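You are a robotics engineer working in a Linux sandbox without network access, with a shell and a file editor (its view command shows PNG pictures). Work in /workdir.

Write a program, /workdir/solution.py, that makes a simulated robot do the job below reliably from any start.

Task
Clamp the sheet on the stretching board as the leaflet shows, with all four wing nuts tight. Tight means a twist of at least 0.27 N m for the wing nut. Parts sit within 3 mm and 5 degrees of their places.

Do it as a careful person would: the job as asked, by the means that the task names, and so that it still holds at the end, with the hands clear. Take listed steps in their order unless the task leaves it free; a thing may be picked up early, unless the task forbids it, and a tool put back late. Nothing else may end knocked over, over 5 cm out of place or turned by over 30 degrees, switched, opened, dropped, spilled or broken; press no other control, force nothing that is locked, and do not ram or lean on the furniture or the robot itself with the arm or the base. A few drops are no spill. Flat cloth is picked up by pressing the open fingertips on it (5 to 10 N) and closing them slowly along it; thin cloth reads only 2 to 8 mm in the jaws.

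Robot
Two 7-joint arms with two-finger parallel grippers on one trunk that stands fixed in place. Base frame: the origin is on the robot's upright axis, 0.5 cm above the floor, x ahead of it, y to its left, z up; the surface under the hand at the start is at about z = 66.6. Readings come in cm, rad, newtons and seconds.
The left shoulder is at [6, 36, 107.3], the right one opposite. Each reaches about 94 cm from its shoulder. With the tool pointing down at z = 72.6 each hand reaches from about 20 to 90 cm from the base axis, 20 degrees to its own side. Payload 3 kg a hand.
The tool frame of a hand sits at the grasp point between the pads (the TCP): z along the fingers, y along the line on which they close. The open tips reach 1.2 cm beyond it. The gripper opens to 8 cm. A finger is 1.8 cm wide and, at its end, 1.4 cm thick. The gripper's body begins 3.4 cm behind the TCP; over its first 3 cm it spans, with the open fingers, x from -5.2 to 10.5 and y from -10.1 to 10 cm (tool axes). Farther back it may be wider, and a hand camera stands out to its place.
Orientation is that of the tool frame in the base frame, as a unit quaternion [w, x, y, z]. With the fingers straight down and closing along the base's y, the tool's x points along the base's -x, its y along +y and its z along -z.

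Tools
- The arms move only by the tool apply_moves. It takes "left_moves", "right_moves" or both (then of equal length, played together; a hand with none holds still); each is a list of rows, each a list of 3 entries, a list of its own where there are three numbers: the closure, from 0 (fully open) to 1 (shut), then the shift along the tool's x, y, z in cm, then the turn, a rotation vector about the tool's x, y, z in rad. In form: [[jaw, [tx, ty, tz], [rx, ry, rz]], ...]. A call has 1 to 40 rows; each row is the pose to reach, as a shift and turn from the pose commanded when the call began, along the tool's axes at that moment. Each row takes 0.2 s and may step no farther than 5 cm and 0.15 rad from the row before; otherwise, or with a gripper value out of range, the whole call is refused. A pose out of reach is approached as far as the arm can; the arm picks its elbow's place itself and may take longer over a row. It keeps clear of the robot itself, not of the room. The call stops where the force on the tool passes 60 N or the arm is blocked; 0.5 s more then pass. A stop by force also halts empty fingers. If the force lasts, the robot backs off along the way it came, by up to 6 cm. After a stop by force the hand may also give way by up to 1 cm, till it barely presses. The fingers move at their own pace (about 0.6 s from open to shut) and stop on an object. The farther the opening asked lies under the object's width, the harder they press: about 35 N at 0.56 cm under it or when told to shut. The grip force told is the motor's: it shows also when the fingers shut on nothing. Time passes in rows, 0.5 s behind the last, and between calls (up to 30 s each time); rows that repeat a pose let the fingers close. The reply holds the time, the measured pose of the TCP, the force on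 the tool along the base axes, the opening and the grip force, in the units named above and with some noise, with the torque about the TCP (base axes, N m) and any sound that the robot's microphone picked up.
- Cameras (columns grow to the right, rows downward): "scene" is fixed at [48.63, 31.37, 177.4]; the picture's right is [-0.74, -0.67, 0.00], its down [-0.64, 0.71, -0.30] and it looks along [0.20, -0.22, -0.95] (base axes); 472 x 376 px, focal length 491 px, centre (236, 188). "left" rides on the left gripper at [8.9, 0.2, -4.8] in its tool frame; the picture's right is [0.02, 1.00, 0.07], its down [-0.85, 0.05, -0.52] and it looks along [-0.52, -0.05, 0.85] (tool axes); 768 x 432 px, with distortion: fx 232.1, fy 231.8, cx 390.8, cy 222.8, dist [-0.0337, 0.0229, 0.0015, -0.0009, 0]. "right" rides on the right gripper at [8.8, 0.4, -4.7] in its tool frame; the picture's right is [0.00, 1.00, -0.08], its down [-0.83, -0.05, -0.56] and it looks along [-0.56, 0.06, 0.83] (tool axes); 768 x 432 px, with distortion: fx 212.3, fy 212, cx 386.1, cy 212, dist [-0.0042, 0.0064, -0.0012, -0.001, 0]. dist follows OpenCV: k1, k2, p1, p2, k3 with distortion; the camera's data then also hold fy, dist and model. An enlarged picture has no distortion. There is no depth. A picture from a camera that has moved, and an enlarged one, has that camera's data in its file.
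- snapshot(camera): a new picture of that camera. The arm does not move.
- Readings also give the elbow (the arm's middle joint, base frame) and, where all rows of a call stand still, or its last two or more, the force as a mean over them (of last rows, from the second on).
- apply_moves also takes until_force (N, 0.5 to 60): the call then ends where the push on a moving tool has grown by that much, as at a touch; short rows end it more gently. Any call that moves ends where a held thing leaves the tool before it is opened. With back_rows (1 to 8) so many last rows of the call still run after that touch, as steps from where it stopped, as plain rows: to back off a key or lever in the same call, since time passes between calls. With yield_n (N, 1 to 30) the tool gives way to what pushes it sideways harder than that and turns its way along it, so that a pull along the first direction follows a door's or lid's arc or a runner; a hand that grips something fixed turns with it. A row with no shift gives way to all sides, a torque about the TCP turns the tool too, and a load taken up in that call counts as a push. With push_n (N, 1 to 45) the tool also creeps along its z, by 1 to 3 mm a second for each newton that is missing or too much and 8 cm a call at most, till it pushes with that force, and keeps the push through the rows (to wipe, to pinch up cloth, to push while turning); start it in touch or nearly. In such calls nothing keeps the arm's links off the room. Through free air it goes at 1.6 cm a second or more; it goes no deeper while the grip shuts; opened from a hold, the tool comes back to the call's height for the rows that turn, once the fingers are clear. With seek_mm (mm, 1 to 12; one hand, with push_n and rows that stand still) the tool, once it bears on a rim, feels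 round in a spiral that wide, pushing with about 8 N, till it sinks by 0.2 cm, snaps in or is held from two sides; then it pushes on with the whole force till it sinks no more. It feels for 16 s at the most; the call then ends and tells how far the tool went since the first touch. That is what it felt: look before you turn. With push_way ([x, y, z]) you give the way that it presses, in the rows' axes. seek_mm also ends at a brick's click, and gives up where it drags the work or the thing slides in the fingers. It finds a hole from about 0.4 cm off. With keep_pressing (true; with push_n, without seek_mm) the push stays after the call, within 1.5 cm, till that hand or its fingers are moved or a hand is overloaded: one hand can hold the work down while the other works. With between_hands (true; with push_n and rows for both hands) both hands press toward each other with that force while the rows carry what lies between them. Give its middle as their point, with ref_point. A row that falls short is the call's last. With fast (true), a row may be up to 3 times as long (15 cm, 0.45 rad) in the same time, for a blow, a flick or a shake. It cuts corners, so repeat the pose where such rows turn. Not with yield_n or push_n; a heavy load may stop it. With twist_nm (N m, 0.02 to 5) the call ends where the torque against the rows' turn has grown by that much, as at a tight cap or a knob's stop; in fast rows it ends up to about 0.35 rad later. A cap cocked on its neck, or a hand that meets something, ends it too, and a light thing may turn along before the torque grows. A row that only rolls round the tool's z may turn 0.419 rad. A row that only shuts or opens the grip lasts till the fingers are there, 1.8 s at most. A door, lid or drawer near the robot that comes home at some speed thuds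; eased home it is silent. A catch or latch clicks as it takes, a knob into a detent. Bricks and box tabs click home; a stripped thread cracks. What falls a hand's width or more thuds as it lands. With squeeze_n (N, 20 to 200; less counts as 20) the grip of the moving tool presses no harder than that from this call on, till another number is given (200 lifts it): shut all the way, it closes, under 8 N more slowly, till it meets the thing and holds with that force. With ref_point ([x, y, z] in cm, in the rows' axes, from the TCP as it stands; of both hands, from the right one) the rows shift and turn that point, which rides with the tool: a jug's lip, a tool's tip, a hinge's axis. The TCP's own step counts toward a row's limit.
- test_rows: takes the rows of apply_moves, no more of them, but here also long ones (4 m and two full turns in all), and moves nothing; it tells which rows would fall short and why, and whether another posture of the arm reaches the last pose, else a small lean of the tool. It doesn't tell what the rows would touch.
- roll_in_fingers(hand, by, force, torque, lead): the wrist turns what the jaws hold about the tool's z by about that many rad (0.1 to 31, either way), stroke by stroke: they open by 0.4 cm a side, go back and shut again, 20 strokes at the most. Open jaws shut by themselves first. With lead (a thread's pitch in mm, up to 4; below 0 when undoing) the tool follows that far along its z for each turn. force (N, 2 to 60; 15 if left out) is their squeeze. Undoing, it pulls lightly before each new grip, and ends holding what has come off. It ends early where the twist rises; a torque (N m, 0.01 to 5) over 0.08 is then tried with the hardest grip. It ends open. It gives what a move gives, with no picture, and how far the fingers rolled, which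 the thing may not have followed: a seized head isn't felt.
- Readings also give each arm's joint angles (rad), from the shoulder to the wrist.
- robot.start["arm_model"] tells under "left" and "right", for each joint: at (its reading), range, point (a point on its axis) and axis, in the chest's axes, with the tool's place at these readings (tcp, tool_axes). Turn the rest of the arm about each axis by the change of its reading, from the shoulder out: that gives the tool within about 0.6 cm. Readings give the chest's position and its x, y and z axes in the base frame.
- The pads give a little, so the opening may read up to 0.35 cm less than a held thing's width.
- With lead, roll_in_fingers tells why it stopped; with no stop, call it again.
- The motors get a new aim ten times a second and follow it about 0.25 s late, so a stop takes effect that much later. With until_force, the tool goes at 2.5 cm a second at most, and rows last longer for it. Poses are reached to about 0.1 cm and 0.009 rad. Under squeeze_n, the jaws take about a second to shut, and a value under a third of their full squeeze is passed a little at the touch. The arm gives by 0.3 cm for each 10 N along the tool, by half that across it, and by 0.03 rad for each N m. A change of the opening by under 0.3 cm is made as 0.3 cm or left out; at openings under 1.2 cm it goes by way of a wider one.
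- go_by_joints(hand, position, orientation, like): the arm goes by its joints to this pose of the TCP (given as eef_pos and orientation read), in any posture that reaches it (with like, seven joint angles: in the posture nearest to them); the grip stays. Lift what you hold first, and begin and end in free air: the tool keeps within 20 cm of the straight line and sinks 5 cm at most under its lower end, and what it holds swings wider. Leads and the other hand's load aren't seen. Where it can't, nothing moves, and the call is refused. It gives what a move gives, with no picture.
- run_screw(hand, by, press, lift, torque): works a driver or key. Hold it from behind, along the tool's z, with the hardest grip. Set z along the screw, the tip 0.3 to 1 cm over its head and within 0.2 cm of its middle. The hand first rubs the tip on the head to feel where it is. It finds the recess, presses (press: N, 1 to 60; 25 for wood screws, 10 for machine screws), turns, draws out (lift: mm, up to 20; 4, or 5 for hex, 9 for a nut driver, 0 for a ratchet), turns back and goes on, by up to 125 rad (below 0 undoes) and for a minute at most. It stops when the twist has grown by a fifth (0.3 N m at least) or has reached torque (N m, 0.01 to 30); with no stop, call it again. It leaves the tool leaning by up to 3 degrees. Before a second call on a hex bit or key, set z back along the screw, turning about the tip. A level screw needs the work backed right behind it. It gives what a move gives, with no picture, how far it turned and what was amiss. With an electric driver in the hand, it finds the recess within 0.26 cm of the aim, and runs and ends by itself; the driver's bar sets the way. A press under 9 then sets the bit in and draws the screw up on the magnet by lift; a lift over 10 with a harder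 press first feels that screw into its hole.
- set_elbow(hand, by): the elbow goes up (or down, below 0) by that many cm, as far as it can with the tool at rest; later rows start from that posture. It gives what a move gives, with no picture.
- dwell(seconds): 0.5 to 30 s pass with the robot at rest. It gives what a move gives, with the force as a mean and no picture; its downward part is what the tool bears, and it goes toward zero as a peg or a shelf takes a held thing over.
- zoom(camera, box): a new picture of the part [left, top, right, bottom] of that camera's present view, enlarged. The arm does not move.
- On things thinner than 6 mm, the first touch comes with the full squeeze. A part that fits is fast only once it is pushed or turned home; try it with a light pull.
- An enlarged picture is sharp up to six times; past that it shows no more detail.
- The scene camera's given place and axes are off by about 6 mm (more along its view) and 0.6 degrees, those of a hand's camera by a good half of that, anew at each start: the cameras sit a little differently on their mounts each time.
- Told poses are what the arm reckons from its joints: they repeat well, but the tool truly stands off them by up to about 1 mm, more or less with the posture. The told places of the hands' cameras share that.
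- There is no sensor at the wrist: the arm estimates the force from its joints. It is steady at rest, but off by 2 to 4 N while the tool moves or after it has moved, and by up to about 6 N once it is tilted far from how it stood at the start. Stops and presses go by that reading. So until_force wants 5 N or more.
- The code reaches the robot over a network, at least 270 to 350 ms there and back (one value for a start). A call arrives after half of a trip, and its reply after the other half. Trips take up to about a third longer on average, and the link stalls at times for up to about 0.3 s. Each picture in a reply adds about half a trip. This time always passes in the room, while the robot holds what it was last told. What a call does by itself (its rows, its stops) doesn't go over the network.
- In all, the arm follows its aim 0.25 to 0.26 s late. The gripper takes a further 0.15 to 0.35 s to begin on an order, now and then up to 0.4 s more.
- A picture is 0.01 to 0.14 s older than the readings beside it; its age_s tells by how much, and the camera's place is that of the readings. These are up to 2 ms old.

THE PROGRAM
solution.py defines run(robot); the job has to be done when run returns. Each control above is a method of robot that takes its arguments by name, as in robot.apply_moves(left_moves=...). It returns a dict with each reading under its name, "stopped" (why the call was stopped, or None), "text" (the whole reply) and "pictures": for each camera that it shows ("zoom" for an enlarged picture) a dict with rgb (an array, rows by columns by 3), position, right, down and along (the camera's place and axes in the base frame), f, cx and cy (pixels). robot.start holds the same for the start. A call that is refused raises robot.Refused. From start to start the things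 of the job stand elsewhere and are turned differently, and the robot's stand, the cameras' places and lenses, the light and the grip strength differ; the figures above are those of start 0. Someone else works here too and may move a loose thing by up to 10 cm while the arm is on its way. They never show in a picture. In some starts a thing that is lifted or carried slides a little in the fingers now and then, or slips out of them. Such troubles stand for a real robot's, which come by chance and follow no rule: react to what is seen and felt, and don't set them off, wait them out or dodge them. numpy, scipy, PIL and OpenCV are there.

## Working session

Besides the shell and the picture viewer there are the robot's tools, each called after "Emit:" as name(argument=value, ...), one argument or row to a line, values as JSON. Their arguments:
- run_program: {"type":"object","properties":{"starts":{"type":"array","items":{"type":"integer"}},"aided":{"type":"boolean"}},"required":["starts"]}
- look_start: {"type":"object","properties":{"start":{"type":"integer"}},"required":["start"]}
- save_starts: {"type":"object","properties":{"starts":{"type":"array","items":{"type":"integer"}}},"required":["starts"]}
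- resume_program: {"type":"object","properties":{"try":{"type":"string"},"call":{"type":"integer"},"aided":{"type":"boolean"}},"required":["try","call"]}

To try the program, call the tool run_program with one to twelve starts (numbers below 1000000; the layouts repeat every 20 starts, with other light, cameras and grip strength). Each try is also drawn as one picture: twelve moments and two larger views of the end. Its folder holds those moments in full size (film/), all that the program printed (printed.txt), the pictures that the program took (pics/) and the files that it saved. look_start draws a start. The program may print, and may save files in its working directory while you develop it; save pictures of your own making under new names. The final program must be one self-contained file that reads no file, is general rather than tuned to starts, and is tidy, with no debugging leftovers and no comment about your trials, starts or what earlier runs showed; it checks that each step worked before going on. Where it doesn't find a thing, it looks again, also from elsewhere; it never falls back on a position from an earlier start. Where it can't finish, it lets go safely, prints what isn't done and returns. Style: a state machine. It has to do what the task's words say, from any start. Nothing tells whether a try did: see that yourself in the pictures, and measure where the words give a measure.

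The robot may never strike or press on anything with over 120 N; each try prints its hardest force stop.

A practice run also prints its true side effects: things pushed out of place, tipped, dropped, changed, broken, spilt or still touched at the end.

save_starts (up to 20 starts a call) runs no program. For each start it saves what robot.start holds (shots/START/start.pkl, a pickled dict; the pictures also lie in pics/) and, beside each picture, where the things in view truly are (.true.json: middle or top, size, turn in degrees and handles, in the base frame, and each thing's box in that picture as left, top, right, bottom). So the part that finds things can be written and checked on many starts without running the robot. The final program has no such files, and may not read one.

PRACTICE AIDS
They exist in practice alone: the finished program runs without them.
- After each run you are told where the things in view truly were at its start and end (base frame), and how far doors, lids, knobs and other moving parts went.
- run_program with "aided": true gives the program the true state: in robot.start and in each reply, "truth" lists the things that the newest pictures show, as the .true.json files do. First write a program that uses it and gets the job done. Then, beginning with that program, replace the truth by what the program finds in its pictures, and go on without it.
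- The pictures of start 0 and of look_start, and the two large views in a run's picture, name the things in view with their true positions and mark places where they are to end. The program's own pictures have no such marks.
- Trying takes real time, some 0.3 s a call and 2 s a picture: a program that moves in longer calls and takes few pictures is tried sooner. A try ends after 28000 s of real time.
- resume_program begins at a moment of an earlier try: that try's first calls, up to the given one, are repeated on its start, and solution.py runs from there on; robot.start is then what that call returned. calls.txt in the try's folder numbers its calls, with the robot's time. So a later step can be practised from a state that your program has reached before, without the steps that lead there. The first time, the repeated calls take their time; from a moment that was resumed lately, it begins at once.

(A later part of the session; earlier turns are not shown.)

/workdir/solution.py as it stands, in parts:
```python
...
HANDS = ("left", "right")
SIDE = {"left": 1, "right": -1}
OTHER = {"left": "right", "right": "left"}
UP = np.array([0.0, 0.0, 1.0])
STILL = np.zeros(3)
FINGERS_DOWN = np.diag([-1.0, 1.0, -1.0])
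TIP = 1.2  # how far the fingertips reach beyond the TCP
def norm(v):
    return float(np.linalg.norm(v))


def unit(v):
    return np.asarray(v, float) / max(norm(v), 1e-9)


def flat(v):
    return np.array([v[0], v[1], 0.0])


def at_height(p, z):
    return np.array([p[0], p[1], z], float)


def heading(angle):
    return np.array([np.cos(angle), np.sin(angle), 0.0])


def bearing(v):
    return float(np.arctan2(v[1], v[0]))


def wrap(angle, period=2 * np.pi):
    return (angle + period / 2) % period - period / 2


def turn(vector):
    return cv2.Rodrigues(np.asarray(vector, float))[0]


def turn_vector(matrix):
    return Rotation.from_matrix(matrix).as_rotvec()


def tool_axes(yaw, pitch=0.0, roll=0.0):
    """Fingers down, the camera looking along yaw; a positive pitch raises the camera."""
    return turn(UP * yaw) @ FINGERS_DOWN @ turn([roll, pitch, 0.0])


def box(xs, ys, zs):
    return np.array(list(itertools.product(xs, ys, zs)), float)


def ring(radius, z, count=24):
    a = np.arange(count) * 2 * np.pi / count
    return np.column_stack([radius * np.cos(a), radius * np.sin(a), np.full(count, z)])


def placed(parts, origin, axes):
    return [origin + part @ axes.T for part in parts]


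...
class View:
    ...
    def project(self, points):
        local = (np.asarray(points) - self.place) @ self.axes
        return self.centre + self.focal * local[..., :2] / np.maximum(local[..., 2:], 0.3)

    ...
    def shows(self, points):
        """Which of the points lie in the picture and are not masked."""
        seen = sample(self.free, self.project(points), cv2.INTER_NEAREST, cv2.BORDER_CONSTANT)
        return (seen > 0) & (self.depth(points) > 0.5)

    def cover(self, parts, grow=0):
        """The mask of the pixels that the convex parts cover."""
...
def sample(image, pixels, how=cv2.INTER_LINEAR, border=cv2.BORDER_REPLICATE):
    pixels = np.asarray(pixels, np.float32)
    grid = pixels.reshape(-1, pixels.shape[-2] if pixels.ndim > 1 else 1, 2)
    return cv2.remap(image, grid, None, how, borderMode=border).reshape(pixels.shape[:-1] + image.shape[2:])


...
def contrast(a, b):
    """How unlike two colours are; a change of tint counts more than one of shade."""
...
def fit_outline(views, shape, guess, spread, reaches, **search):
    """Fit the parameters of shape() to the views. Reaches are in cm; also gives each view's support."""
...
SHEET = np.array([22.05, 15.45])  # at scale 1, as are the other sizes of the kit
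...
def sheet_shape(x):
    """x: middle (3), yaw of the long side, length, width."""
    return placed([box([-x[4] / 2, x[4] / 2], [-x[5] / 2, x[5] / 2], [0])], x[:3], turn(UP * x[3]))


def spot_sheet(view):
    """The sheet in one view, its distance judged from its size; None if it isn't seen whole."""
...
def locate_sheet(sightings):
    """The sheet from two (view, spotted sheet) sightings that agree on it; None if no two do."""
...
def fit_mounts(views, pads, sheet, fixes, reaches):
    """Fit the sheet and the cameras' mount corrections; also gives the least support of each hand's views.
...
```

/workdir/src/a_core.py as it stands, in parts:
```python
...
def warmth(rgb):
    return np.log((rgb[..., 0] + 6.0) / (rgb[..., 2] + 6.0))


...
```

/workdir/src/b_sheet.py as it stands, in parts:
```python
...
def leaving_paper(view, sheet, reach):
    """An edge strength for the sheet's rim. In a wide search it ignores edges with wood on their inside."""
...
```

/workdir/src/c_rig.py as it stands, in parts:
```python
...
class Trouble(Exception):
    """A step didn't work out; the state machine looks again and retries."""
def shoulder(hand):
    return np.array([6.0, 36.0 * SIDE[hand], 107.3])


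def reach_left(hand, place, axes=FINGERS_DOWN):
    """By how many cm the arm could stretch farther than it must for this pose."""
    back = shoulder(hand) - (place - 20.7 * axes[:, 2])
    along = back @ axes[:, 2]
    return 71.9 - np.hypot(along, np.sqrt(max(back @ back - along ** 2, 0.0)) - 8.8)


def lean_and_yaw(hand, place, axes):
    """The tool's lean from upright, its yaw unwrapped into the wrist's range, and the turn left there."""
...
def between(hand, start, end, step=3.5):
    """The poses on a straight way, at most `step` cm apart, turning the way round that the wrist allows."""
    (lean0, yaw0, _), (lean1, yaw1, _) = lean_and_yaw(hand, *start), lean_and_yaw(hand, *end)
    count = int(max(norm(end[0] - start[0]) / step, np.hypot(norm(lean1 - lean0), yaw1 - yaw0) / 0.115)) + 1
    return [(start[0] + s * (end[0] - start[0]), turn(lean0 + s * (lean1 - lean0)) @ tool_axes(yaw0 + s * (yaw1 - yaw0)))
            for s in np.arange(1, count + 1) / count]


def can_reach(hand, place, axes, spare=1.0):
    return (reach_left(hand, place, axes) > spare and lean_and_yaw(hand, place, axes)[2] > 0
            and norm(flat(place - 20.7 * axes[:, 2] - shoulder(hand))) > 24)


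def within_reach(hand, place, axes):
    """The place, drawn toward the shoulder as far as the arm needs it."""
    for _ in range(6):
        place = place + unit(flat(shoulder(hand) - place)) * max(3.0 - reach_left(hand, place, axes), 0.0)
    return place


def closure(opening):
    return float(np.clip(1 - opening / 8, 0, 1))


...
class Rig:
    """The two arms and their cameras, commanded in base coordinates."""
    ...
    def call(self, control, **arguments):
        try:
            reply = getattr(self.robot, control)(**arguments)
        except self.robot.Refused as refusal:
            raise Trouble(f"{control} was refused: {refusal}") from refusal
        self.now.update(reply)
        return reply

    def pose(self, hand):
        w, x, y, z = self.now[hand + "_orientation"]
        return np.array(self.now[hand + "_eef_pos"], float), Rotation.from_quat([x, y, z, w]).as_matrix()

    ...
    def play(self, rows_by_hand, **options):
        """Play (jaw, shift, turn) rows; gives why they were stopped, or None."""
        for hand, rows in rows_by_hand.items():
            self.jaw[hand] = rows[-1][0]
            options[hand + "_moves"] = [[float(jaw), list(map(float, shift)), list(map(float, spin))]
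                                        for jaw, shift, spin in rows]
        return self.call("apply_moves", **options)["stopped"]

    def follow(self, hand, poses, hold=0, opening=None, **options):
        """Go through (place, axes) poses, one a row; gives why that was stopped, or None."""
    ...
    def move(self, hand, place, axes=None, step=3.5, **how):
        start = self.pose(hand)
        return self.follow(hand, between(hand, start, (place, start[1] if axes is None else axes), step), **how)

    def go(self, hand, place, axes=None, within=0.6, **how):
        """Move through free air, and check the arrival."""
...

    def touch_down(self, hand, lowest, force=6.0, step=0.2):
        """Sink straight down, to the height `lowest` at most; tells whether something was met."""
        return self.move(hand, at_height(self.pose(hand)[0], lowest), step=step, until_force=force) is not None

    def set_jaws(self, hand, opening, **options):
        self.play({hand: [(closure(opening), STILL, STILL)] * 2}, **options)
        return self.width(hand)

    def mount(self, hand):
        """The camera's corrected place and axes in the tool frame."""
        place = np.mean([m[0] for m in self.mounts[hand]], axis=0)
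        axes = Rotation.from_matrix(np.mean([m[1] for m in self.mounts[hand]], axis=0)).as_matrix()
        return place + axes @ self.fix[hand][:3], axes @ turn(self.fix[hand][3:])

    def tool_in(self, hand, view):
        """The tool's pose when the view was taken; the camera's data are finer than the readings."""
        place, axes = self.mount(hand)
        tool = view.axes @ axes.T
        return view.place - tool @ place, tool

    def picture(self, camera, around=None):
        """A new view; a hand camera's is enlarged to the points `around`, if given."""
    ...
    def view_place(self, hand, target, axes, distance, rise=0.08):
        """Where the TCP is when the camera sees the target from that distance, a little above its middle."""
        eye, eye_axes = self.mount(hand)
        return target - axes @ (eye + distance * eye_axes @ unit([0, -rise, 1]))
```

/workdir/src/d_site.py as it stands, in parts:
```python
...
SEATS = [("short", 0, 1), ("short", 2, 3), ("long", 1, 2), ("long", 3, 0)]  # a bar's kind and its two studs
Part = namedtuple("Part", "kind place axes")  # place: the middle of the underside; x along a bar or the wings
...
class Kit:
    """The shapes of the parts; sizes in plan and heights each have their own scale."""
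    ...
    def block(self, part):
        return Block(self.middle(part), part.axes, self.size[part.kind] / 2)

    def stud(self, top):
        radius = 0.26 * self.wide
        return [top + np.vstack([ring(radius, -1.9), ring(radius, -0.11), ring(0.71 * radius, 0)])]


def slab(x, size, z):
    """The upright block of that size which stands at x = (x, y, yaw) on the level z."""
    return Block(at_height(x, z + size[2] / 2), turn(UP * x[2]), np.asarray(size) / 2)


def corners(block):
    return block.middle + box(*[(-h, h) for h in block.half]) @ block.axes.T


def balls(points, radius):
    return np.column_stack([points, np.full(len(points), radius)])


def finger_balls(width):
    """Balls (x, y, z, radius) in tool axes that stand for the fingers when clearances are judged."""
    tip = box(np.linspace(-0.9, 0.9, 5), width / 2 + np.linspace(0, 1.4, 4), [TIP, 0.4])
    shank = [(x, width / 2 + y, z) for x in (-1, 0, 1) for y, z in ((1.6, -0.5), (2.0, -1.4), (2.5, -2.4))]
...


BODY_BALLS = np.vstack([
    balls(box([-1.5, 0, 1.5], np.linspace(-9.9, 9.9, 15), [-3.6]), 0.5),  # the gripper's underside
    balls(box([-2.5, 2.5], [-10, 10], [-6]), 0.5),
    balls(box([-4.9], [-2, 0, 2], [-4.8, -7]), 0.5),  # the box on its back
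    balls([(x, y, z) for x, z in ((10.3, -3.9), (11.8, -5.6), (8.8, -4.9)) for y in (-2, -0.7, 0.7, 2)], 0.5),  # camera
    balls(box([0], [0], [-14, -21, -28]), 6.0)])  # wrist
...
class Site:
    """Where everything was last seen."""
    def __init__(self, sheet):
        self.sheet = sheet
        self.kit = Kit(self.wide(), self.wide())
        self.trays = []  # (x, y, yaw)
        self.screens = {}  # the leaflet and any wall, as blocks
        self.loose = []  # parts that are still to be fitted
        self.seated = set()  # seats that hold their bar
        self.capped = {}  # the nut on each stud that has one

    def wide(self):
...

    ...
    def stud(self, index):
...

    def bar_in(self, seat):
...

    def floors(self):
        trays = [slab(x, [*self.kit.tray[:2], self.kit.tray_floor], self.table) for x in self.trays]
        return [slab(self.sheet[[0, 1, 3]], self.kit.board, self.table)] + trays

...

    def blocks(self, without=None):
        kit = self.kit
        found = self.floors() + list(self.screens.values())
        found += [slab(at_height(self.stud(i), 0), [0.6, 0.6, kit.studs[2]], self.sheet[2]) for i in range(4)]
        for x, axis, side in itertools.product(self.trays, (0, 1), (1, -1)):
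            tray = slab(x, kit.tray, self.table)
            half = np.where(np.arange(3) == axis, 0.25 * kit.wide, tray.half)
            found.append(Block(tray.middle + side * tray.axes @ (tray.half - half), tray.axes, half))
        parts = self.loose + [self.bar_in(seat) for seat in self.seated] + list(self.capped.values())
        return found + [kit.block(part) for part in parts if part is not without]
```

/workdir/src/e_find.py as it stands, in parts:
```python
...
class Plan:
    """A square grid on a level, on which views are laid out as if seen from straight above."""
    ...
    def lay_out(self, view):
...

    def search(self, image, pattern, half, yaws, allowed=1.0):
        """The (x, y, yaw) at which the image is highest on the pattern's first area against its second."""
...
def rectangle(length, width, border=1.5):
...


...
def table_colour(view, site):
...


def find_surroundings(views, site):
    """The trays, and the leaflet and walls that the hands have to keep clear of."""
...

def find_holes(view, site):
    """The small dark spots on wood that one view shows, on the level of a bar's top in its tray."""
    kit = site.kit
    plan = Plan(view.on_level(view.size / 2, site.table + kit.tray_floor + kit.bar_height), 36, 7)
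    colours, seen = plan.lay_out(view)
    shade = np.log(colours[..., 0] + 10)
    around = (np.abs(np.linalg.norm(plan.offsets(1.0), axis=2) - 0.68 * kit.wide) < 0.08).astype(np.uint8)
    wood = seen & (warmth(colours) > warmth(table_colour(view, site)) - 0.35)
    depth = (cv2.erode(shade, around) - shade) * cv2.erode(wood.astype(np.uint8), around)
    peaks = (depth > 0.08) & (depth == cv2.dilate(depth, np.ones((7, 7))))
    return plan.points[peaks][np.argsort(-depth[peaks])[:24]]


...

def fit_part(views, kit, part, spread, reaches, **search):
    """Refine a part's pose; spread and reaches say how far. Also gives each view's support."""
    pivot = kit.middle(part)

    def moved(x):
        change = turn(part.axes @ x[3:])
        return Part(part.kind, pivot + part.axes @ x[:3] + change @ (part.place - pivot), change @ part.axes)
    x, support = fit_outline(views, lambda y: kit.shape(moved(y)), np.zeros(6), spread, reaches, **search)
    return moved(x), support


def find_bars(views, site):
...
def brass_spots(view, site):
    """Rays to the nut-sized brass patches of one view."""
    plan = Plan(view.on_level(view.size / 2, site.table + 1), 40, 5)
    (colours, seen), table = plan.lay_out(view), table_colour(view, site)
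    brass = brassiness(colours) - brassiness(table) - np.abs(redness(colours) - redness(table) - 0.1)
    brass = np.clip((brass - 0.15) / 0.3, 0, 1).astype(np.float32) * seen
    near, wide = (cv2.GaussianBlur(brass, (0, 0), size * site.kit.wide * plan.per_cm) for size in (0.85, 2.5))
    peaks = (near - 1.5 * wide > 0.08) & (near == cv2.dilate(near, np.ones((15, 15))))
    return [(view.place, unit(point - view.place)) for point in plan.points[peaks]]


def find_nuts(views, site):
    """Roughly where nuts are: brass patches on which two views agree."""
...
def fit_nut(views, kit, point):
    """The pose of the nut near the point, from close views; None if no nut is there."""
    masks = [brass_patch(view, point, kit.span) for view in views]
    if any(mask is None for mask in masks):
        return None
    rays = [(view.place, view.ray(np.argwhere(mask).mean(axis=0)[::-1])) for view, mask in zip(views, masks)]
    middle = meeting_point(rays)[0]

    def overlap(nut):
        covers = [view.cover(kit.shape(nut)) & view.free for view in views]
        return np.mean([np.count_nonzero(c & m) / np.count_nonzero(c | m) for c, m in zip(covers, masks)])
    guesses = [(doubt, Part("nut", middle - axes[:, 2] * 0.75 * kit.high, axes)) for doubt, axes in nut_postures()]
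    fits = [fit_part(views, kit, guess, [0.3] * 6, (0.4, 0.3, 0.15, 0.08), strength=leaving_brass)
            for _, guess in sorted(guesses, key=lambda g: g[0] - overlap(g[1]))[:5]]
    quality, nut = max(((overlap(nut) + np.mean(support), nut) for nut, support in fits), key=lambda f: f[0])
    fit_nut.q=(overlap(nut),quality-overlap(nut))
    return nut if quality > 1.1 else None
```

View /workdir/tmp/m.png

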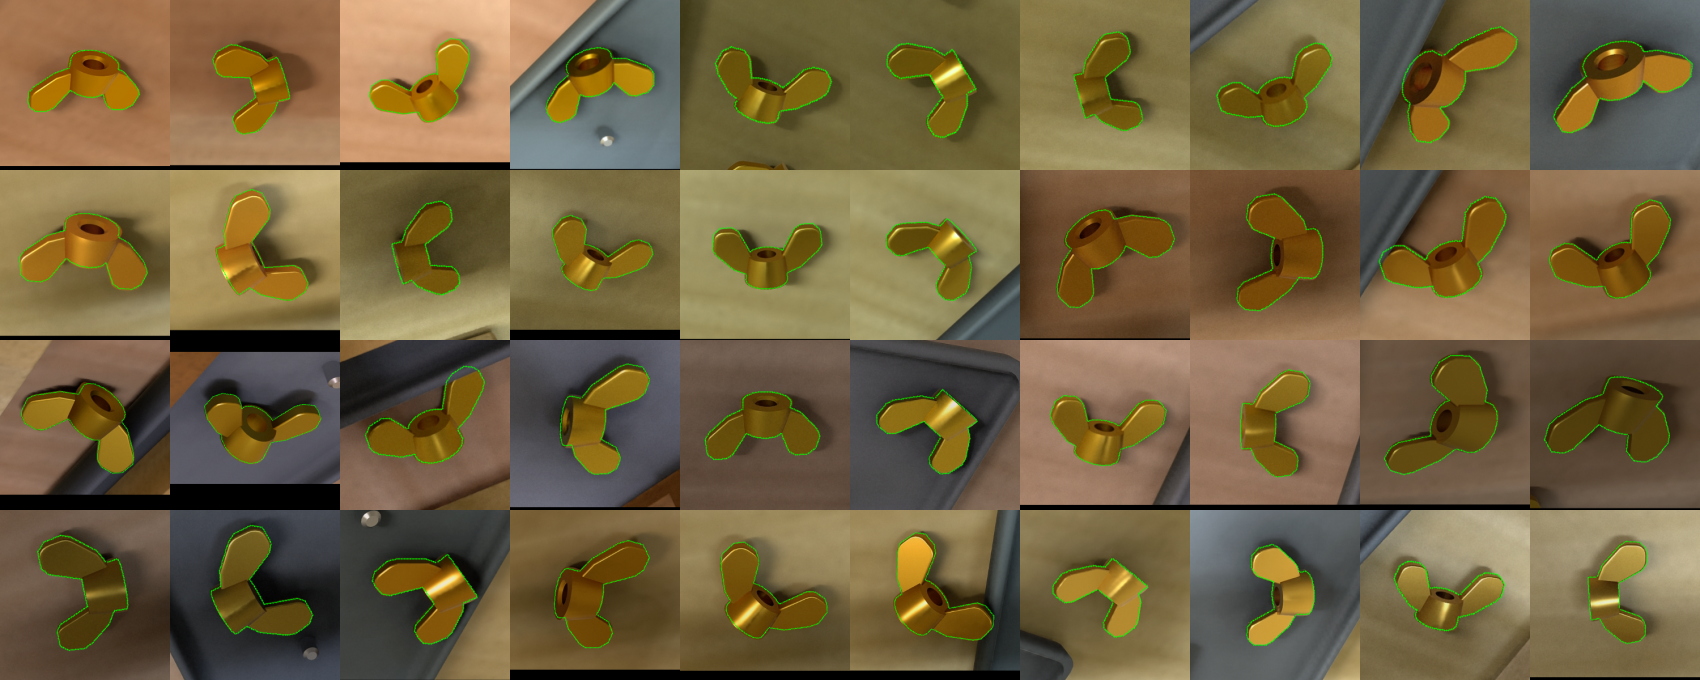

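```bash
cd /workdir && python3 - <<'EOF'
s=open('src/e_find.py').read()
s=s.replace("    fit_nut.q=(overlap(nut),quality-overlap(nut))\n    return nut if quality > 1.1 else None","    return nut if quality > 1.35 else None")
s=s.replace("""    brass = np.clip((brass - 0.15) / 0.3, 0, 1).astype(np.float32) * seen
""","""    bars = [piece for bar in site.bars() for piece in site.kit.shape(bar)]
    brass -= 0.25 * sample(view.cover(bars, 2), view.project(plan.points), cv2.INTER_NEAREST)
    brass = np.clip((brass - 0.15) / 0.3, 0, 1).astype(np.float32) * seen
""").replace("(near - 1.5 * wide > 0.08)","(near - 1.2 * wide > 0.09)")
s=s.replace('''def find_holes(''','''def fit_board(view, site, guess):
    """The board's (x, y, yaw) from the part of the sheet that the seated bars leave in view, and its support."""
    (length, width), axes = site.sheet[4:] / 2, turn(UP * site.sheet[3])
    frame = [box([s * length, s * (length + 2)], [-width - 2, width + 2], [0]) for s in (1, -1)]
    frame += [box([-length - 2, length + 2], [s * width, s * (width + 2)], [0]) for s in (1, -1)]
    frame += [(piece - site.middle) @ axes for seat in site.seated for piece in site.kit.shape(site.bar_in(seat))]
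    x = np.array(guess)
    for reach in (1.5, 0.8, 0.4, 0.2, 0.12):
        middle, to_local = at_height(x, site.sheet[2]), turn(UP * x[2])
        rim = leaving_paper(view, middle, reach)
        x, support = fit_outline(
            [view], lambda y: placed(frame, at_height(y, middle[2]), turn(UP * y[2])), x, [1, 1, 0.1], [reach],
            strength=lambda wood, paper: rim(paper, wood),
            wanted=lambda points: np.all(np.abs((points - middle) @ to_local)[:, :2] < [length + 0.1, width + 0.1], axis=1))
    return x, support[0]


def search_board(view, site):
    """The board's rough (x, y, yaw) after it has been moved."""
    plan = Plan(site.middle, 32, 3)
    colours, seen = plan.lay_out(view)
    paper = colours[..., 2] / np.percentile(colours[seen][:, 2], 97) - warmth(colours)
    return plan.search(np.where(seen, paper, np.median(paper)), rectangle(*site.sheet[4:] - 0.8), 18,
                       site.sheet[3] + np.arange(-0.6, 0.61, 0.04), np.linalg.norm(plan.points - site.middle, axis=2) < 14)[0]


def room_in_front(views, site):
    """How far the board's middle is from the table's front edge, along the board's axis."""
    steps = np.arange(site.kit.board[0 if abs(wrap(site.sheet[3], np.pi)) < np.pi / 4 else 1] / 2 + 2, 45, 0.5)
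    points = at_height(site.middle, site.table) + (box(-steps, np.linspace(-9, 9, 19), [0]) @ turn(UP * site.ahead).T)
    bare = np.zeros(len(points))
    for view in views:
        bare += view.shows(points) & (contrast(sample(view.smooth, view.project(points)), table_colour(view, site)) < 0.3)
    beyond = np.mean(bare.reshape(len(steps), -1) > 0, axis=1) < 0.5
    return steps[np.argmax(beyond)] if beyond.any() else steps[-1]


def find_holes(''')
open('src/e_find.py','w').write(s)
s=open('src/d_site.py').read()
s=s.replace("        self.capped = {}  # the nut on each stud that has one\n","        self.capped = set()  # studs that have a nut on them\n        self.tight = set()  # studs whose nut is tight\n")
s=s.replace('''        found += [slab(at_height(self.stud(i), 0), [0.6, 0.6, kit.studs[2]], self.sheet[2]) for i in range(4)]
''','''        for i in range(4):
            size = [kit.span, kit.span, 3.2 * kit.high] if i in self.capped else [0.6, 0.6, kit.studs[2]]
            found.append(slab(at_height(self.stud(i), 0), size, self.sheet[2]))
''')
s=s.replace('''        parts = self.loose + [self.bar_in(seat) for seat in self.seated] + list(self.capped.values())
        return found + [kit.block(part) for part in parts if part is not without]
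''','''        found += [kit.block(part) for part in self.bars() + self.nuts() if part is not without]
        return [block for block in found if corners(block)[:, 2].max() > above]

    def replace(self, old, new):
        self.loose = [part for part in self.loose + [new] if part is not old and part is not None]
''').replace("def blocks(self, without=None):","def blocks(self, without=None, above=0.0):\n        \"\"\"What a hand has to keep clear of, leaving out one part and whatever is lower than `above`.\"\"\"")
s=s.replace('''    def floors(self):''','''    def bars(self):
        return [part for part in self.loose if part.kind != "nut"] + [self.bar_in(seat) for seat in self.seated]

    def nuts(self):
        return [part for part in self.loose if part.kind == "nut"]

    def floors(self):''')
s=s.replace('''def slab(x''','''def relative(part, place, axes):
    """The part as seen from a tool at that pose."""
    return Part(part.kind, (part.place - place) @ axes, axes.T @ part.axes)


def absolute(held, place, axes):
    return Part(held.kind, place + axes @ held.place, axes @ held.axes)


def slab(x''')
open('src/d_site.py','w').write(s)
s=open('src/c_rig.py').read()
s=s.replace('''    def touch_down(''','''    def would_reach(self, hand, place, axes):
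        """Ask the robot whether the arm gets to this pose from where it is."""
        start, start_axes = self.pose(hand)
        rows = [[self.jaw[hand], (start_axes.T @ (p - start)).tolist(), turn_vector(start_axes.T @ a).tolist()]
                for p, a in between(hand, (start, start_axes), (place, axes))[::-4][::-1]]
        return f"{hand} hand would fall short" not in self.call("test_rows", **{hand + "_moves": rows})

    def yaw(self, hand):
        return lean_and_yaw(hand, *self.pose(hand))[1]

    def spin(self, hand, angle, step=0.4, **options):
        """Roll the tool about its own axis, clockwise seen from above; gives why that was stopped, or None."""
        count = int(abs(angle) / step) + 1
        return self.play({hand: [(self.jaw[hand], STILL, UP * angle * (i + 1) / count) for i in range(count)]}, **options)

    def touch_down(''')
open('src/c_rig.py','w').write(s)
EOF
cat > src/f_move.py <<'EOF'


# ------------------------------------------------------------------ getting about, and looking


def nearer_hand(point):
    return max(HANDS, key=lambda hand: reach_left(hand, point) - 100 * (not can_reach(hand, point, FINGERS_DOWN, -50)))


class Mover:
    """Takes one hand at a time through free air, clear of everything known, while the other stands aside."""

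    def __init__(self, rig, site):
        self.rig, self.site = rig, site
        self.parked = set()

    def clearance(self, poses, opening=8.0, held=None, **which):
        shape = [finger_balls(opening), BODY_BALLS]
        if held is not None:
            length, width, _ = self.site.kit.size[held.kind] / 2
            shape.append(balls(held.place + box(np.linspace(-length, length, 25), [-width, 0, width], [0]) @ held.axes.T, 0.2))
        return clearance(self.site.blocks(**which), np.vstack(shape), poses)

    def park(self, hand):
        if hand not in self.parked:
            side = SIDE[hand]
            place = np.array([42, side * max(44, side * self.site.middle[1] + 38), self.site.table + 27])
            self.fly(hand, place, FINGERS_DOWN, within=4.0)
            self.parked.add(hand)

    def travel(self, hand, place, axes, **how):
        self.park(OTHER[hand])
        self.fly(hand, place, axes, **how)

    def fly(self, hand, place, axes, held=None, within=0.6, hold=0, opening=None):
        """Go up, across and down to the pose, by the lowest way that is clear."""
        self.parked.discard(hand)
        start, start_axes = self.rig.pose(hand)
        step = 3.5 if held is None else 2.5
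        best, best_gap = None, -np.inf
        for lift, share in itertools.product((0, 2.5, 5, 9, 15), (None, 0.0, 1.0, 0.5)):
            first, last = (at_height(p, max(start[2], place[2]) + lift) for p in (start, place))
            stops = [(first, start_axes), (last, axes)]
            if share is not None:
                pivot = first + share * (last - first) - heading(self.site.ahead) * (8 if share == 0.5 else 0)
                stops[1:1] = [(pivot, start_axes), (pivot, axes)]
            way = [pose for a, b in zip(stops, stops[1:]) for pose in between(hand, a, b, step)]
            gap = min(self.clearance(way, max(self.rig.width(hand), opening or 0), held).min(),
                      1.0 + min(reach_left(hand, *pose) for pose in way))
            if gap > best_gap + 0.1:
                best, best_gap = between(hand, (start, start_axes), stops[0], 2.0) + way[:1] + way, gap
            if gap > 0.9:
                break
        stopped = self.rig.follow(hand, best + between(hand, best[-1], (place, axes), 2.0), hold, opening)
        if stopped:
            raise Trouble(stopped)
        here, here_axes = self.rig.pose(hand)
        if max(norm(here - place), 8 * norm(turn_vector(here_axes.T @ axes))) > within:
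            self.rig.go(hand, place, axes, within, hold=hold)

    def look_from(self, hand, place, axes, around=None, opening=8.0):
        self.travel(hand, within_reach(hand, place, axes), axes, within=6.0, hold=2, opening=opening)
        return self.rig.picture(hand, around)

    def look_at_sheet(self, hand, axes, distance, margin=2.0):
        around = sheet_shape(self.site.sheet + [0, 0, 0, 0, margin, margin])[0]
        return self.look_from(hand, self.rig.view_place(hand, self.site.middle, axes, distance), axes, around)

    def look_twice(self, hand, around, distance, yaw=None):
        """Two close views of the points, the second from a little to the side of the first."""
        target, (eye, _) = around.mean(axis=0), self.rig.mount(hand)
        yaw = bearing(target - shoulder(hand)) if yaw is None else yaw
        best, best_cost = None, np.inf
        for farther, swing, rise, aside in itertools.product((1, 1.3, 1.7), (0, 0.6, -0.6), (0.1, -0.1), (0, 4, -4)):
            axes = tool_axes(yaw + swing, -0.05)
            middle = self.rig.view_place(hand, target, axes, distance * farther, rise)
            poses = [(within_reach(hand, middle + axes[:, 1] * (aside + s), axes), axes) for s in (-4.5, 4.5)]
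            sights = [(target - place) @ axes - eye for place, _ in poses]
            hidden = any(-sight[0] > 0.95 * sight[2] or not can_reach(hand, *pose) for sight, pose in zip(sights, poses))
            cost = max(1.2 - self.clearance(poses).min(), 0.0) + hidden
            if cost < best_cost:
                best, best_cost = poses, cost
            if cost == 0:
                break
        best.sort(key=lambda pose: norm(pose[0] - self.rig.pose(hand)[0]))
        return [self.look_from(hand, *pose, around) for pose in best]

    def survey_views(self, hand, shift):
        """Wide views of that hand's half of the table; `shift` moves all of them."""
        site, side = self.site, SIDE[hand]
        toward = [unit(flat(x - site.middle)) for x in site.trays if side * (x[1] - site.middle[1]) > 0]
        yaw = bearing(toward[0]) - side * np.pi / 2 if toward else site.ahead
        views = []
        for ahead, out, pitch in ((5, 37, -0.3), (-7, 37, -0.55), (-7, 15, -0.55), (4, 12, -0.3)):
            place = at_height(site.middle + turn(UP * yaw) @ [ahead, side * out, 0], site.table + 29) + shift
            views.append(self.look_from(hand, place, tool_axes(yaw, pitch), opening=0.0))
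        return views

    def measure_stud(self, hand, index, yaw=None):
        site = self.site
        guess = site.stud(index)
        bare = site.kit.studs[2] - sum(index in seat[1:] for seat in site.seated) * site.kit.bar_height / 2
        for distance in (10.5, 13.0):
            views = self.look_twice(hand, guess + box([-1.4, 1.4], [-1.4, 1.4], [-1.6, 0.6]), distance, yaw)
            top, support = fit_outline(views, site.kit.stud, guess, [0.3] * 3, (0.35, 0.25, 0.15, 0.06, 0.03),
                                       wanted=lambda points: points[:, 2] > guess[2] - min(bare - 0.15, 1.5))
            if min(support) > 0.55 and norm(top - guess) < 0.7:
                return top
        raise Trouble("a stud isn't where the sheet says it is")

    def measure_nut(self, hand, point):
        views = self.look_twice(hand, point + box([-3.2, 3.2], [-3.2, 3.2], [0]), 14.0)
        return fit_nut(views, self.site.kit, point)

    def track_board(self, hand):
        """See where the board is now; gives the view that showed it."""
        site = self.site
        for swing in (0.0, 0.5, -0.5):
            view = self.look_at_sheet(hand, tool_axes(site.ahead + swing, -0.3), 27, margin=6.0)
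            x, support = fit_board(view, site, site.sheet[[0, 1, 3]])
            if support < 0.75:
                view = self.rig.picture(hand)
                x, support = fit_board(view, site, search_board(view, site))
            if support > 0.6:
                site.sheet[[0, 1, 3]] = x
                return view
        raise Trouble("the board isn't where it was")
EOF
cat > src/g_plan.py <<'EOF'


# ------------------------------------------------------------------ choosing grips

Grasp = namedtuple("Grasp", "hand place axes opening cost")
PITCHES = (-0.38, 0.8)  # how far the hand can pitch either way with its fingertips on a surface


def end_for_end(bar):
    return Part(bar.kind, bar.place, bar.axes @ turn(UP * np.pi))


def tool_for(held, place, axes):
    """The tool's pose that puts the held part at this pose."""
    tool = axes @ held.axes.T
    return place - tool @ held.place, tool


def standing_pitch(held):
    """The tool's pitch at which a nut held across its wings has them upward."""
    return float(np.arctan2(held.axes[0, 2], -held.axes[2, 2]))


class Planner:
    """Chooses how parts are taken and put down; grips like those that failed before cost more."""

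    def __init__(self, mover):
        self.mover, self.site = mover, mover.site
        self.failed = []

    def failures_near(self, point):
        return [grasp for grasp in self.failed if norm(flat(grasp.place - point)) < 2.5]

    def _rank(self, grasps, part, level):
        """The reachable grasps whose fingers and body are clear, the best first."""
        ranked = []
        for opening in {grasp.opening for grasp in grasps}:
            group = [g for g in grasps if g.opening == opening and can_reach(g.hand, g.place, g.axes)]
            if not group:
                continue
            gaps = self.mover.clearance([(g.place, g.axes) for g in group], opening, without=part, above=level + 0.1)
            for grasp, gap in zip(group, gaps):
                repeats = sum(norm(old.axes - grasp.axes) < 0.3 for old in self.failures_near(grasp.place))
                if gap > 0.08:
                    ranked.append(grasp._replace(cost=grasp.cost + max(0.5 - gap, 0.0) + 0.7 * repeats))
        return sorted(ranked, key=lambda grasp: grasp.cost)

    def _first_reached(self, options):
        """The first of the (hand, place, axes, ...) options that the robot says it gets to."""
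        return next((o for o in options[:4] + options[4:60:5] if self.mover.rig.would_reach(*o[:3])), None)

    def bar_grasp(self, bar, hand, from_ends, pitches=(0.0,)):
        """A grip across the bar, one of `from_ends` cm from the end that is under the camera."""
        kit, grasps = self.site.kit, []
        lying = bar if bar.axes[2, 2] < 0.998 else Part(bar.kind, bar.place, turn(UP * bearing(bar.axes[:, 0])))
        over_rim = kit.tray[2] - kit.tray_floor + 0.2
        for way, from_end, pitch, tips, slack in itertools.product(
                (lying, end_for_end(lying)), from_ends, pitches, (0.25, over_rim), (1.2, 0.6)):
            axes = way.axes @ tool_axes(0.0, pitch)
            height = tips + TIP * np.cos(pitch) + 0.9 * abs(np.sin(pitch))
            place = way.place + way.axes @ [from_end - kit.size[bar.kind][0] / 2, 0, height]
            askew = abs(wrap(bearing(way.axes[:, 0]) - bearing(place - shoulder(hand))))
            cost = 0.1 * abs(from_end - from_ends[0]) + abs(pitch) + tips + 0.2 * askew - 0.3 * slack
            grasps.append(Grasp(hand, place, axes, kit.bar_width + slack, cost))
        return self._first_reached(self._rank(grasps, bar, bar.place[2] + 0.15))

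    def seating(self, seat, hand):
        """The seat's studs, first the one to be under the camera, and where the bar may be held for that."""
        kit, options = self.site.kit, []
        for studs in (seat[1:], seat[:0:-1]):
            near, far = (self.site.stud(i) for i in studs)
            along, axes = unit(far - near), tool_axes(bearing(far - near))
            poses = {d: (near + along * (d - kit.bar_width / 2) - UP * 0.8, axes) for d in (8.0, 6.5, 5.0)}
            clear = self.mover.clearance(list(poses.values()), above=near[2] + 3) > 0.3
            from_ends = [d for (d, pose), free in zip(poses.items(), clear) if free and can_reach(hand, *pose)]
            if from_ends:
                options.append((abs(wrap(bearing(along) - bearing(near - shoulder(hand)) + 0.3 * SIDE[hand])), studs, from_ends))
        return min(options)[1:] if options else None

    def nut_grasp(self, nut, wanted_hand):
        """A grip across the wing tips from which the nut can be stood up; failing that, any pinch."""
        kit, grasps = self.site.kit, []
        level = max(self.site.level(kit.middle(nut)) - 0.2, np.vstack(kit.shape(nut))[:, 2].min())
        upright = nut.axes[2, 2] > 0.97
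        for quarter, pitch, slack in itertools.product(range(4), (-0.38, -0.27, -0.15, 0.0, 0.3, 0.55, 0.75), (1.3, 0.6)):
            by_tips = quarter % 2 == 1
            for skew, aside in itertools.product((0.0, 0.2, -0.2), (0.0,) if by_tips else (0.0, 0.4, -0.4, 0.75, -0.75)):
                axes = tool_axes(bearing(nut.axes[:, 0]) + quarter * np.pi / 2 + skew, pitch)
                across = (np.vstack(kit.shape(nut)) - nut.place) @ axes[:, 1]
                aim = nut.place + nut.axes[:, 2] * kit.high * (1.25 if by_tips else 0.6)
                aim = aim + axes[:, 1] * ((across.max() + across.min()) / 2 - (aim - nut.place) @ axes[:, 1])
                aim = aim + axes[:, 0] * (aside + 0.5 * np.sin(pitch) * (abs(pitch) > 0.4))
                depth = max(0.45, TIP + (0.9 * abs(np.sin(pitch)) + level + 0.1 - aim[2]) / np.cos(pitch))
                if depth > 1.05 or by_tips and abs(nut.axes[2, 0]) > 0.15:
                    continue
                place = aim - axes[:, 2] * depth
                wish = standing_pitch(relative(nut, place, axes))
                cost = min(abs(wish - np.clip(wish, *PITCHES)), 0.9) if by_tips else 1.3
                cost += (2.0 if upright else 0.3) * abs(pitch) + 2 * abs(skew) + 0.4 * abs(aside) - 0.2 * slack
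                for hand in HANDS:
                    unwanted = hand != (wanted_hand if upright else nearer_hand(place))
                    strain = 0.1 * abs(wrap(bearing(-axes[:, 0]) - bearing(place - shoulder(hand))))
                    grasps.append(Grasp(hand, place, axes, round(np.ptp(across) + slack, 1),
                                        cost + strain + unwanted * (0.3 + upright + 0.05 * abs(place[1]))))
        return self._first_reached(self._rank(grasps, nut, level + 0.15))

    def put_down(self, hand, held):
        """The tool's pose that rests the held part on the board, a nut as nearly upright as can be."""
        site, options = self.site, []
        if held.kind == "nut":
            wish = standing_pitch(held)
            stands = abs(held.axes[1, 0]) > 0.85 and abs(wish - np.clip(wish, *PITCHES)) < 0.8
            pitches = np.clip(wish, *PITCHES) * np.array([1, 0.9, 0.8, 0.6, 0]) if stands else [wish := 0.0]
            turns = [(3 * abs(pitch - wish), tool_axes(yaw, pitch)) for pitch in pitches for yaw in np.arange(24) * np.pi / 12]
            spots, level = box([0, -3, 3, -6, 6], [0, -2, 2], [0]), site.sheet[2]
        else:
            turns = [(0.0, tool_for(held, STILL, turn(UP * (site.sheet[3] + half)))[1]) for half in (0, np.pi)]
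            spots = box([0], [0, -2, 2], [0])
            level = site.sheet[2]
        for (cost, axes), spot in itertools.product(turns, spots):
            part = absolute(held, STILL, axes)
            middle = site.middle + turn(UP * site.sheet[3]) @ spot
            place = at_height(middle - site.kit.middle(part), level - np.vstack(site.kit.shape(part))[:, 2].min())
            outward = bearing(place - shoulder(hand))
            if held.kind == "nut" and not stands:
                cost += 0.3 * abs(wrap(bearing(-part.axes[:, 2]) - outward))
            cost += 0.15 * abs(wrap(bearing(-axes[:, 0]) - outward - 1.6 * SIDE[hand] * (axes[2, 0] > 0.3))) + 0.03 * norm(spot)
            cost += sum(max(7.0 - norm(flat(other.place - middle)), 0.0) for other in site.loose)
            if can_reach(hand, place, axes):
                options.append((hand, place, axes, cost))
        if options:
            gaps = self.mover.clearance([o[1:3] for o in options], site.kit.span + 1.5, above=level + 0.3)
            options = sorted((o for o, gap in zip(options, gaps) if gap > 0.0), key=lambda o: o[3])
        best = self._first_reached(options)
        if best is None:
            raise Trouble("there is no room on the board to put a part down")
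        return best[1:3]

    def stroke_start(self, hand, place):
        """The yaw from which the hand has most room for half a turn clockwise at this place."""
        easiest = bearing(place - shoulder(hand)) - 0.3 * SIDE[hand] + np.pi / 2

        def cost(yaw):
            poses = [(place, tool_axes(yaw - a)) for a in np.linspace(-0.2, np.pi + 0.2, 16)]
            cramped = max(1.5 - self.mover.clearance(poses, above=place[2] + 3).min(), 0.0)
            return 5 * (min(lean_and_yaw(hand, *pose)[2] for pose in poses) < 0) + cramped + 0.2 * abs(yaw - easiest)
        return min(easiest + np.arange(-1.2, 1.21, 0.15), key=cost)
EOF
cat > src/h_job.py <<'EOF'


# ------------------------------------------------------------------ the job

TWIST = 0.65  # N m as the arm reckons it; its reading can be some 0.2 N m over the true twist
MAX_TROUBLES = 30


class Job:
    """The state machine: each state is a method that returns the next state, or None at the end."""

    def __init__(self, robot):
        self.rig = Rig(robot)
        self.site = self.mover = self.planner = None
        self.first_views = []
        self.surveys = 0
        self.room = 0.0  # from the board's middle to the table's front edge
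        self.board_home = None  # where the board stood, while it is drawn nearer
        self.stud_heights = []
        self.hand = "right"  # the hand at work
        self.part = self.grasp = self.held = None  # the part in question, how to take it, and how it sits in the hand
        self.seat = self.stud = self.tops = None  # where it goes, and the measured tops of the studs there

    def run(self):
        state, troubles = self.find_board, 0
        for _ in range(400):
            if state is None or troubles > MAX_TROUBLES:
                break
            try:
                state = state()
            except Trouble as trouble:
                print(f"{state.__name__}: {trouble}")
                state, troubles = self.recover, troubles + 1
        self.finish()

    # ---- getting to know the workplace

    def find_board(self):
        rig, sightings = self.rig, []
        heights = {hand: rig.pose(hand)[0][2] + 4 for hand in HANDS}
        outlooks = [(None, None)] + [(x, y) for y in (20, 36) for x in (42, 56)]
        for x, y in outlooks:
            for camera in HANDS + ("scene",):
                if x is not None and camera in HANDS:
                    rig.move(camera, np.array([x, 5 + y * SIDE[camera], heights[camera]]), tool_axes(0, -0.25), hold=2, opening=0)
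                view = rig.picture(camera)
                self.first_views.append(view)
                sheet = spot_sheet(view)
                if sheet is not None:
                    sightings.append((view, sheet))
            sheet = locate_sheet(sightings)
            if sheet is not None:
                self.site = Site(sheet)
                self.site.trays, self.site.screens = find_surroundings(self.first_views, self.site)
                self.mover = Mover(rig, self.site)
                self.planner = Planner(self.mover)
                return self.calibrate
        return None

    def calibrate(self):
        """Find how the hand cameras truly sit, from the sheet's rim and the hand's own pads."""
        rig, site = self.rig, self.site
        views, pads = {hand: [] for hand in HANDS}, {}
        for hand in HANDS:
            for yaw, pitch, roll, distance in ((0, -0.2, 0, 22), (1, 0.14, 0, 25), (0, 0.26, 0, 28), (-1, 0.14, 0, 25),
                                               (0, 0.2, 0.35 * SIDE[hand], 21)):
                axes = tool_axes(site.ahead / 2 - 0.2 * SIDE[hand] + yaw, pitch, roll)
                views[hand].append(self.mover.look_at_sheet(hand, axes, distance))
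            sheet, fixes, support = fit_mounts(views, pads, site.sheet, rig.fix, (2.0, 1.0, 0.6, 0.3))
            if np.median(support[hand]) < 0.8 or abs(np.log(sheet[4] / sheet[5] * SHEET[1] / SHEET[0])) > 0.04:
                raise Trouble("the sheet's rim doesn't show clearly")
            site.sheet = sheet
            rig.fix.update(fixes)
            axes = tool_axes(-0.3 * SIDE[hand])
            self.mover.travel(hand, within_reach(hand, site.middle + 4.8 * UP + 7 * axes[:, 0], axes), axes, opening=0, hold=3)
            place, axes = rig.pose(hand)
            view = rig.picture(hand, place + box([-1, 1], [-1.5, 1.5], [-1, 1.5]) @ axes.T)
            view.free[:] = 1
            pads[hand] = (view, *rig.tool_in(hand, view))
            site.sheet, fixes, _ = fit_mounts(views, pads, site.sheet, rig.fix, (0.5, 0.25, 0.1))
            rig.fix.update(fixes)
        site.kit = Kit(site.wide(), site.wide())
        self.measure_studs(hand, [max(range(4), key=lambda i: reach_left(hand, site.stud(i)))])
        return self.survey

    def measure_studs(self, hand, studs, yaw=None):
        site = self.site
        self.tops = [self.mover.measure_stud(hand, index, yaw) for index in studs]
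        self.stud_heights += [top[2] - site.sheet[2] for top in self.tops]
        site.kit = Kit(site.wide(), site.kit.high * np.median(self.stud_heights) / site.kit.studs[2])

    def survey(self):
        """Look over the whole table, each time from slightly different places."""
        site = self.site
        shift = heading(2.4 * self.surveys) * min(self.surveys, 2) * 2.5
        self.surveys += 1
        hands = sorted(HANDS, key=lambda hand: hand in self.mover.parked)
        views = [view for hand in hands for view in self.mover.survey_views(hand, shift)]
        self.mover.track_board(hands[1])
        trays, screens = find_surroundings(views, site)
        site.trays = trays
        site.screens.update(screens)
        self.room = room_in_front(views, site)
        site.loose = [bar for bar in find_bars(views, site)
                      if all(norm(bar.place - site.bar_in(seat).place) > 1.5 for seat in site.seated)]
        site.loose += [nut for nut in find_nuts(views, site)
                       if all(norm(flat(nut.place - site.stud(i))) > 1.8 for i in site.capped)]
        return self.choose

    def choose(self):
        """Pick the next piece of work, in the leaflet's order."""
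        site = self.site
        if self.board_home is None and self.shortfall(0.0) > 0:
            return self.draw_board
        seats = [seat for seat in SEATS if seat not in site.seated]
        if seats:
            return self.plan_bar([seat for seat in seats if seat[0] == seats[0][0]])
        if site.capped - site.tight:
            self.stud = min(site.capped - site.tight)
            return self.tighten
        if self.board_home is not None and self.shortfall(-norm(flat(self.board_home - site.middle))) <= 0:
            return self.return_board
        if len(site.tight) == 4:
            return None
        self.stud = min(set(range(4)) - site.tight, key=lambda i: reach_left(nearer_hand(site.stud(i)), site.stud(i)))
        if not site.nuts():
            raise Trouble("no loose wing nut is in sight")
        self.part = min(site.nuts(), key=lambda nut: norm(nut.place - site.stud(self.stud)) + norm(nut.place - site.middle)
                        + 25 * len(self.planner.failures_near(nut.place)))
        return self.plan_nut

    # ---- a board that stands too far away

    def shortfall(self, drawn):
        """By how much the arms miss the farthest unfinished stud once the board is drawn that much nearer."""
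        tops = [self.site.stud(i) - heading(self.site.ahead) * drawn for i in set(range(4)) - self.site.tight]
        return max([0.5 - reach_left(nearer_hand(top), top) for top in tops], default=0.0)

    def draw_board(self):
        site = self.site
        way = next((d for d in np.arange(2.0, 20.0, 0.5) if self.shortfall(d) < -1.5), 20.0)
        way = min(way, self.room - 5.0)
        if way < 1.0:
            raise Trouble("the far studs are out of reach, with no room to draw the board nearer")
        home = site.middle.copy()
        self.slide_board(-heading(site.ahead) * way)
        self.board_home = home
        return self.survey

    def return_board(self):
        self.slide_board(flat(self.board_home - self.site.middle))
        self.board_home = None
        return self.survey if len(self.site.tight) < 4 else None

    def slide_board(self, shift):
        """Slide the board along the table, each hand holding one of its near studs."""
        rig, site, mover = self.rig, self.site, self.mover
        mover.track_board(self.hand)
        goal = site.middle + shift
        near = sorted((site.stud(i) for i in range(4)), key=lambda top: top @ heading(site.ahead))[:2]
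        grips = dict(zip(HANDS, sorted(near, key=lambda top: -top[1])))
        for hand in sorted(HANDS, key=lambda hand: hand in mover.parked):
            axes = tool_axes(site.ahead - SIDE[hand] * np.pi / 2)
            mover.fly(hand, grips[hand] + UP * (TIP + 1.5), axes, opening=2.5)
        for hand, top in grips.items():
            if rig.touch_down(hand, top[2] + TIP - 0.7 * site.kit.high, force=10):
                raise Trouble("something is in the way beside a stud")
        rig.play({hand: [(1.0, STILL, STILL)] * 2 for hand in HANDS}, squeeze_n=200)
        count = int(norm(shift) / 0.6) + 1
        stopped = rig.play({hand: [(1.0, rig.pose(hand)[1].T @ shift * (i + 1) / count, STILL) for i in range(count)]
                            for hand in HANDS})
        rig.play({hand: [(closure(2.5), -UP * rise, STILL) for rise in (0, 0, 2, 4, 6)] for hand in HANDS})
        site.sheet[:2] += np.mean([rig.pose(hand)[0] - top for hand, top in grips.items()], axis=0)[:2]
        mover.track_board(self.hand)
        if norm(site.middle - goal) > 1.5:
            raise Trouble(f"the board didn't come along ({stopped})")

    # ---- taking and putting down

    def take(self, squeeze):
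        """Carry out self.grasp on self.part, after a last look at it."""
        rig, site, grasp = self.rig, self.site, self.grasp
        hand = self.hand = grasp.hand
        self.mover.travel(hand, grasp.place + 4 * UP, grasp.axes, opening=grasp.opening, hold=2)
        view = rig.picture(hand, np.vstack(site.kit.shape(self.part)) + ring(1.0, 0, 1))
        seen, support = fit_part([view], site.kit, self.part, [0.1, 0.1, 0.1, 0.01, 0.01, 0.01], (0.3, 0.15))
        if (support[0] < 0.4 or norm(seen.place - self.part.place) > 0.5) and len(self.planner.failures_near(grasp.place)) < 2:
            self.planner.failed.append(grasp)
            raise Trouble(f"the {self.part.kind} part is no longer where it was seen")
        rig.go(hand, grasp.place + 2 * UP, grasp.axes, step=1.0)
        rig.touch_down(hand, grasp.place[2], force=8)
        if rig.pose(hand)[0][2] > grasp.place[2] + 0.35:
            self.planner.failed.append(grasp)
            raise Trouble("a finger came down on something")
        if rig.set_jaws(hand, 0.0, squeeze_n=squeeze) < 0.2:
            self.planner.failed.append(grasp)
            raise Trouble("the jaws closed on nothing")
        self.held = relative(self.part, *rig.pose(hand))
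        site.replace(self.part, None)
        rig.go(hand, grasp.place + 3 * UP, step=1.0)

    def let_go(self):
        rig = self.rig
        rig.set_jaws(self.hand, rig.width(self.hand) + 1.3)
        self.held = None
        rig.go(self.hand, rig.pose(self.hand)[0] + 4 * UP, step=1.5, within=2.0)

    def put_down(self):
        """Rest the held part on the board, to be taken afresh from there."""
        rig, hand = self.rig, self.hand
        place, axes = self.planner.put_down(hand, self.held)
        self.mover.travel(hand, place + 4 * UP, axes, held=self.held)
        rig.go(hand, place + 1.2 * UP, axes, step=1.0)
        rig.touch_down(hand, place[2] - 0.1, step=0.15)
        part = absolute(self.held, *rig.pose(hand))
        self.let_go()
        self.site.replace(None, part)
        return self.choose if part.kind == "nut" else self.survey

    # ---- the bars

    def plan_bar(self, seats):
        site, planner = self.site, self.planner
        pairs = [(bar, seat) for bar in site.loose for seat in seats if bar.kind == seat[0]]
        if not pairs:
            raise Trouble(f"no loose {seats[0][0]} bar is in sight")
        pairs.sort(key=lambda pair: norm(pair[0].place - site.bar_in(pair[1]).place))
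        for (self.part, self.seat), second in itertools.product(pairs, (False, True)):
            hand = OTHER[nearer_hand(self.part.place)] if second else nearer_hand(self.part.place)
            seating = planner.seating(self.seat, hand)
            if seating and (not second or norm(self.part.place - site.middle) < 15):
                self.grasp = planner.bar_grasp(self.part, hand, seating[1])
                if self.grasp:
                    self.stud = seating[0]
                    return self.fetch_bar
        self.part = pairs[0][0]
        length = site.kit.size[self.part.kind][0]
        self.grasp = planner.bar_grasp(self.part, nearer_hand(self.part.place), length * np.array([0.5, 0.35, 0.65, 0.2, 0.8]),
                                       (0.0, -0.25, 0.3, 0.55, 0.7))
        return self.relay_bar if self.grasp else self.part_bars

    def relay_bar(self):
        """Bring a bar that can't be seated in one go to the middle of the board."""
        self.take(200)
        return self.put_down

    def part_bars(self):
        """Push the bar away from its neighbour with the edge of the shut fingertips, to make room for a finger."""
        rig, kit, bar = self.rig, self.site.kit, self.part
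        hand = self.hand = nearer_hand(bar.place)
        others = [part for part in self.site.loose if part.kind != "nut" and part is not bar]
        other = min(others, key=lambda part: norm(part.place - bar.place), default=None)
        if other is None or abs((bar.place - other.place) @ other.axes[:, 1]) > kit.bar_width + 3:
            raise Trouble(f"there is no way to take hold of a {bar.kind} bar")
        away = unit(flat(bar.axes[:, 1])) * np.sign((bar.place - other.place) @ bar.axes[:, 1])
        gap = abs((bar.place - other.place) @ other.axes[:, 1]) - kit.bar_width
        axes = tool_axes(bearing(away), 0.6)
        if not can_reach(hand, bar.place, axes):
            axes = tool_axes(bearing(-away), 0.6)
        edge = bar.place - away * (kit.bar_width + gap) / 2 + UP * kit.bar_height
        place = edge - axes @ [-0.9, 0, TIP]
        self.mover.travel(hand, place + 1.5 * UP, axes, opening=0.0)
        rig.touch_down(hand, place[2] - 0.6)
        rig.move(hand, rig.pose(hand)[0] + away * (3.0 - gap), step=0.3, until_force=15)
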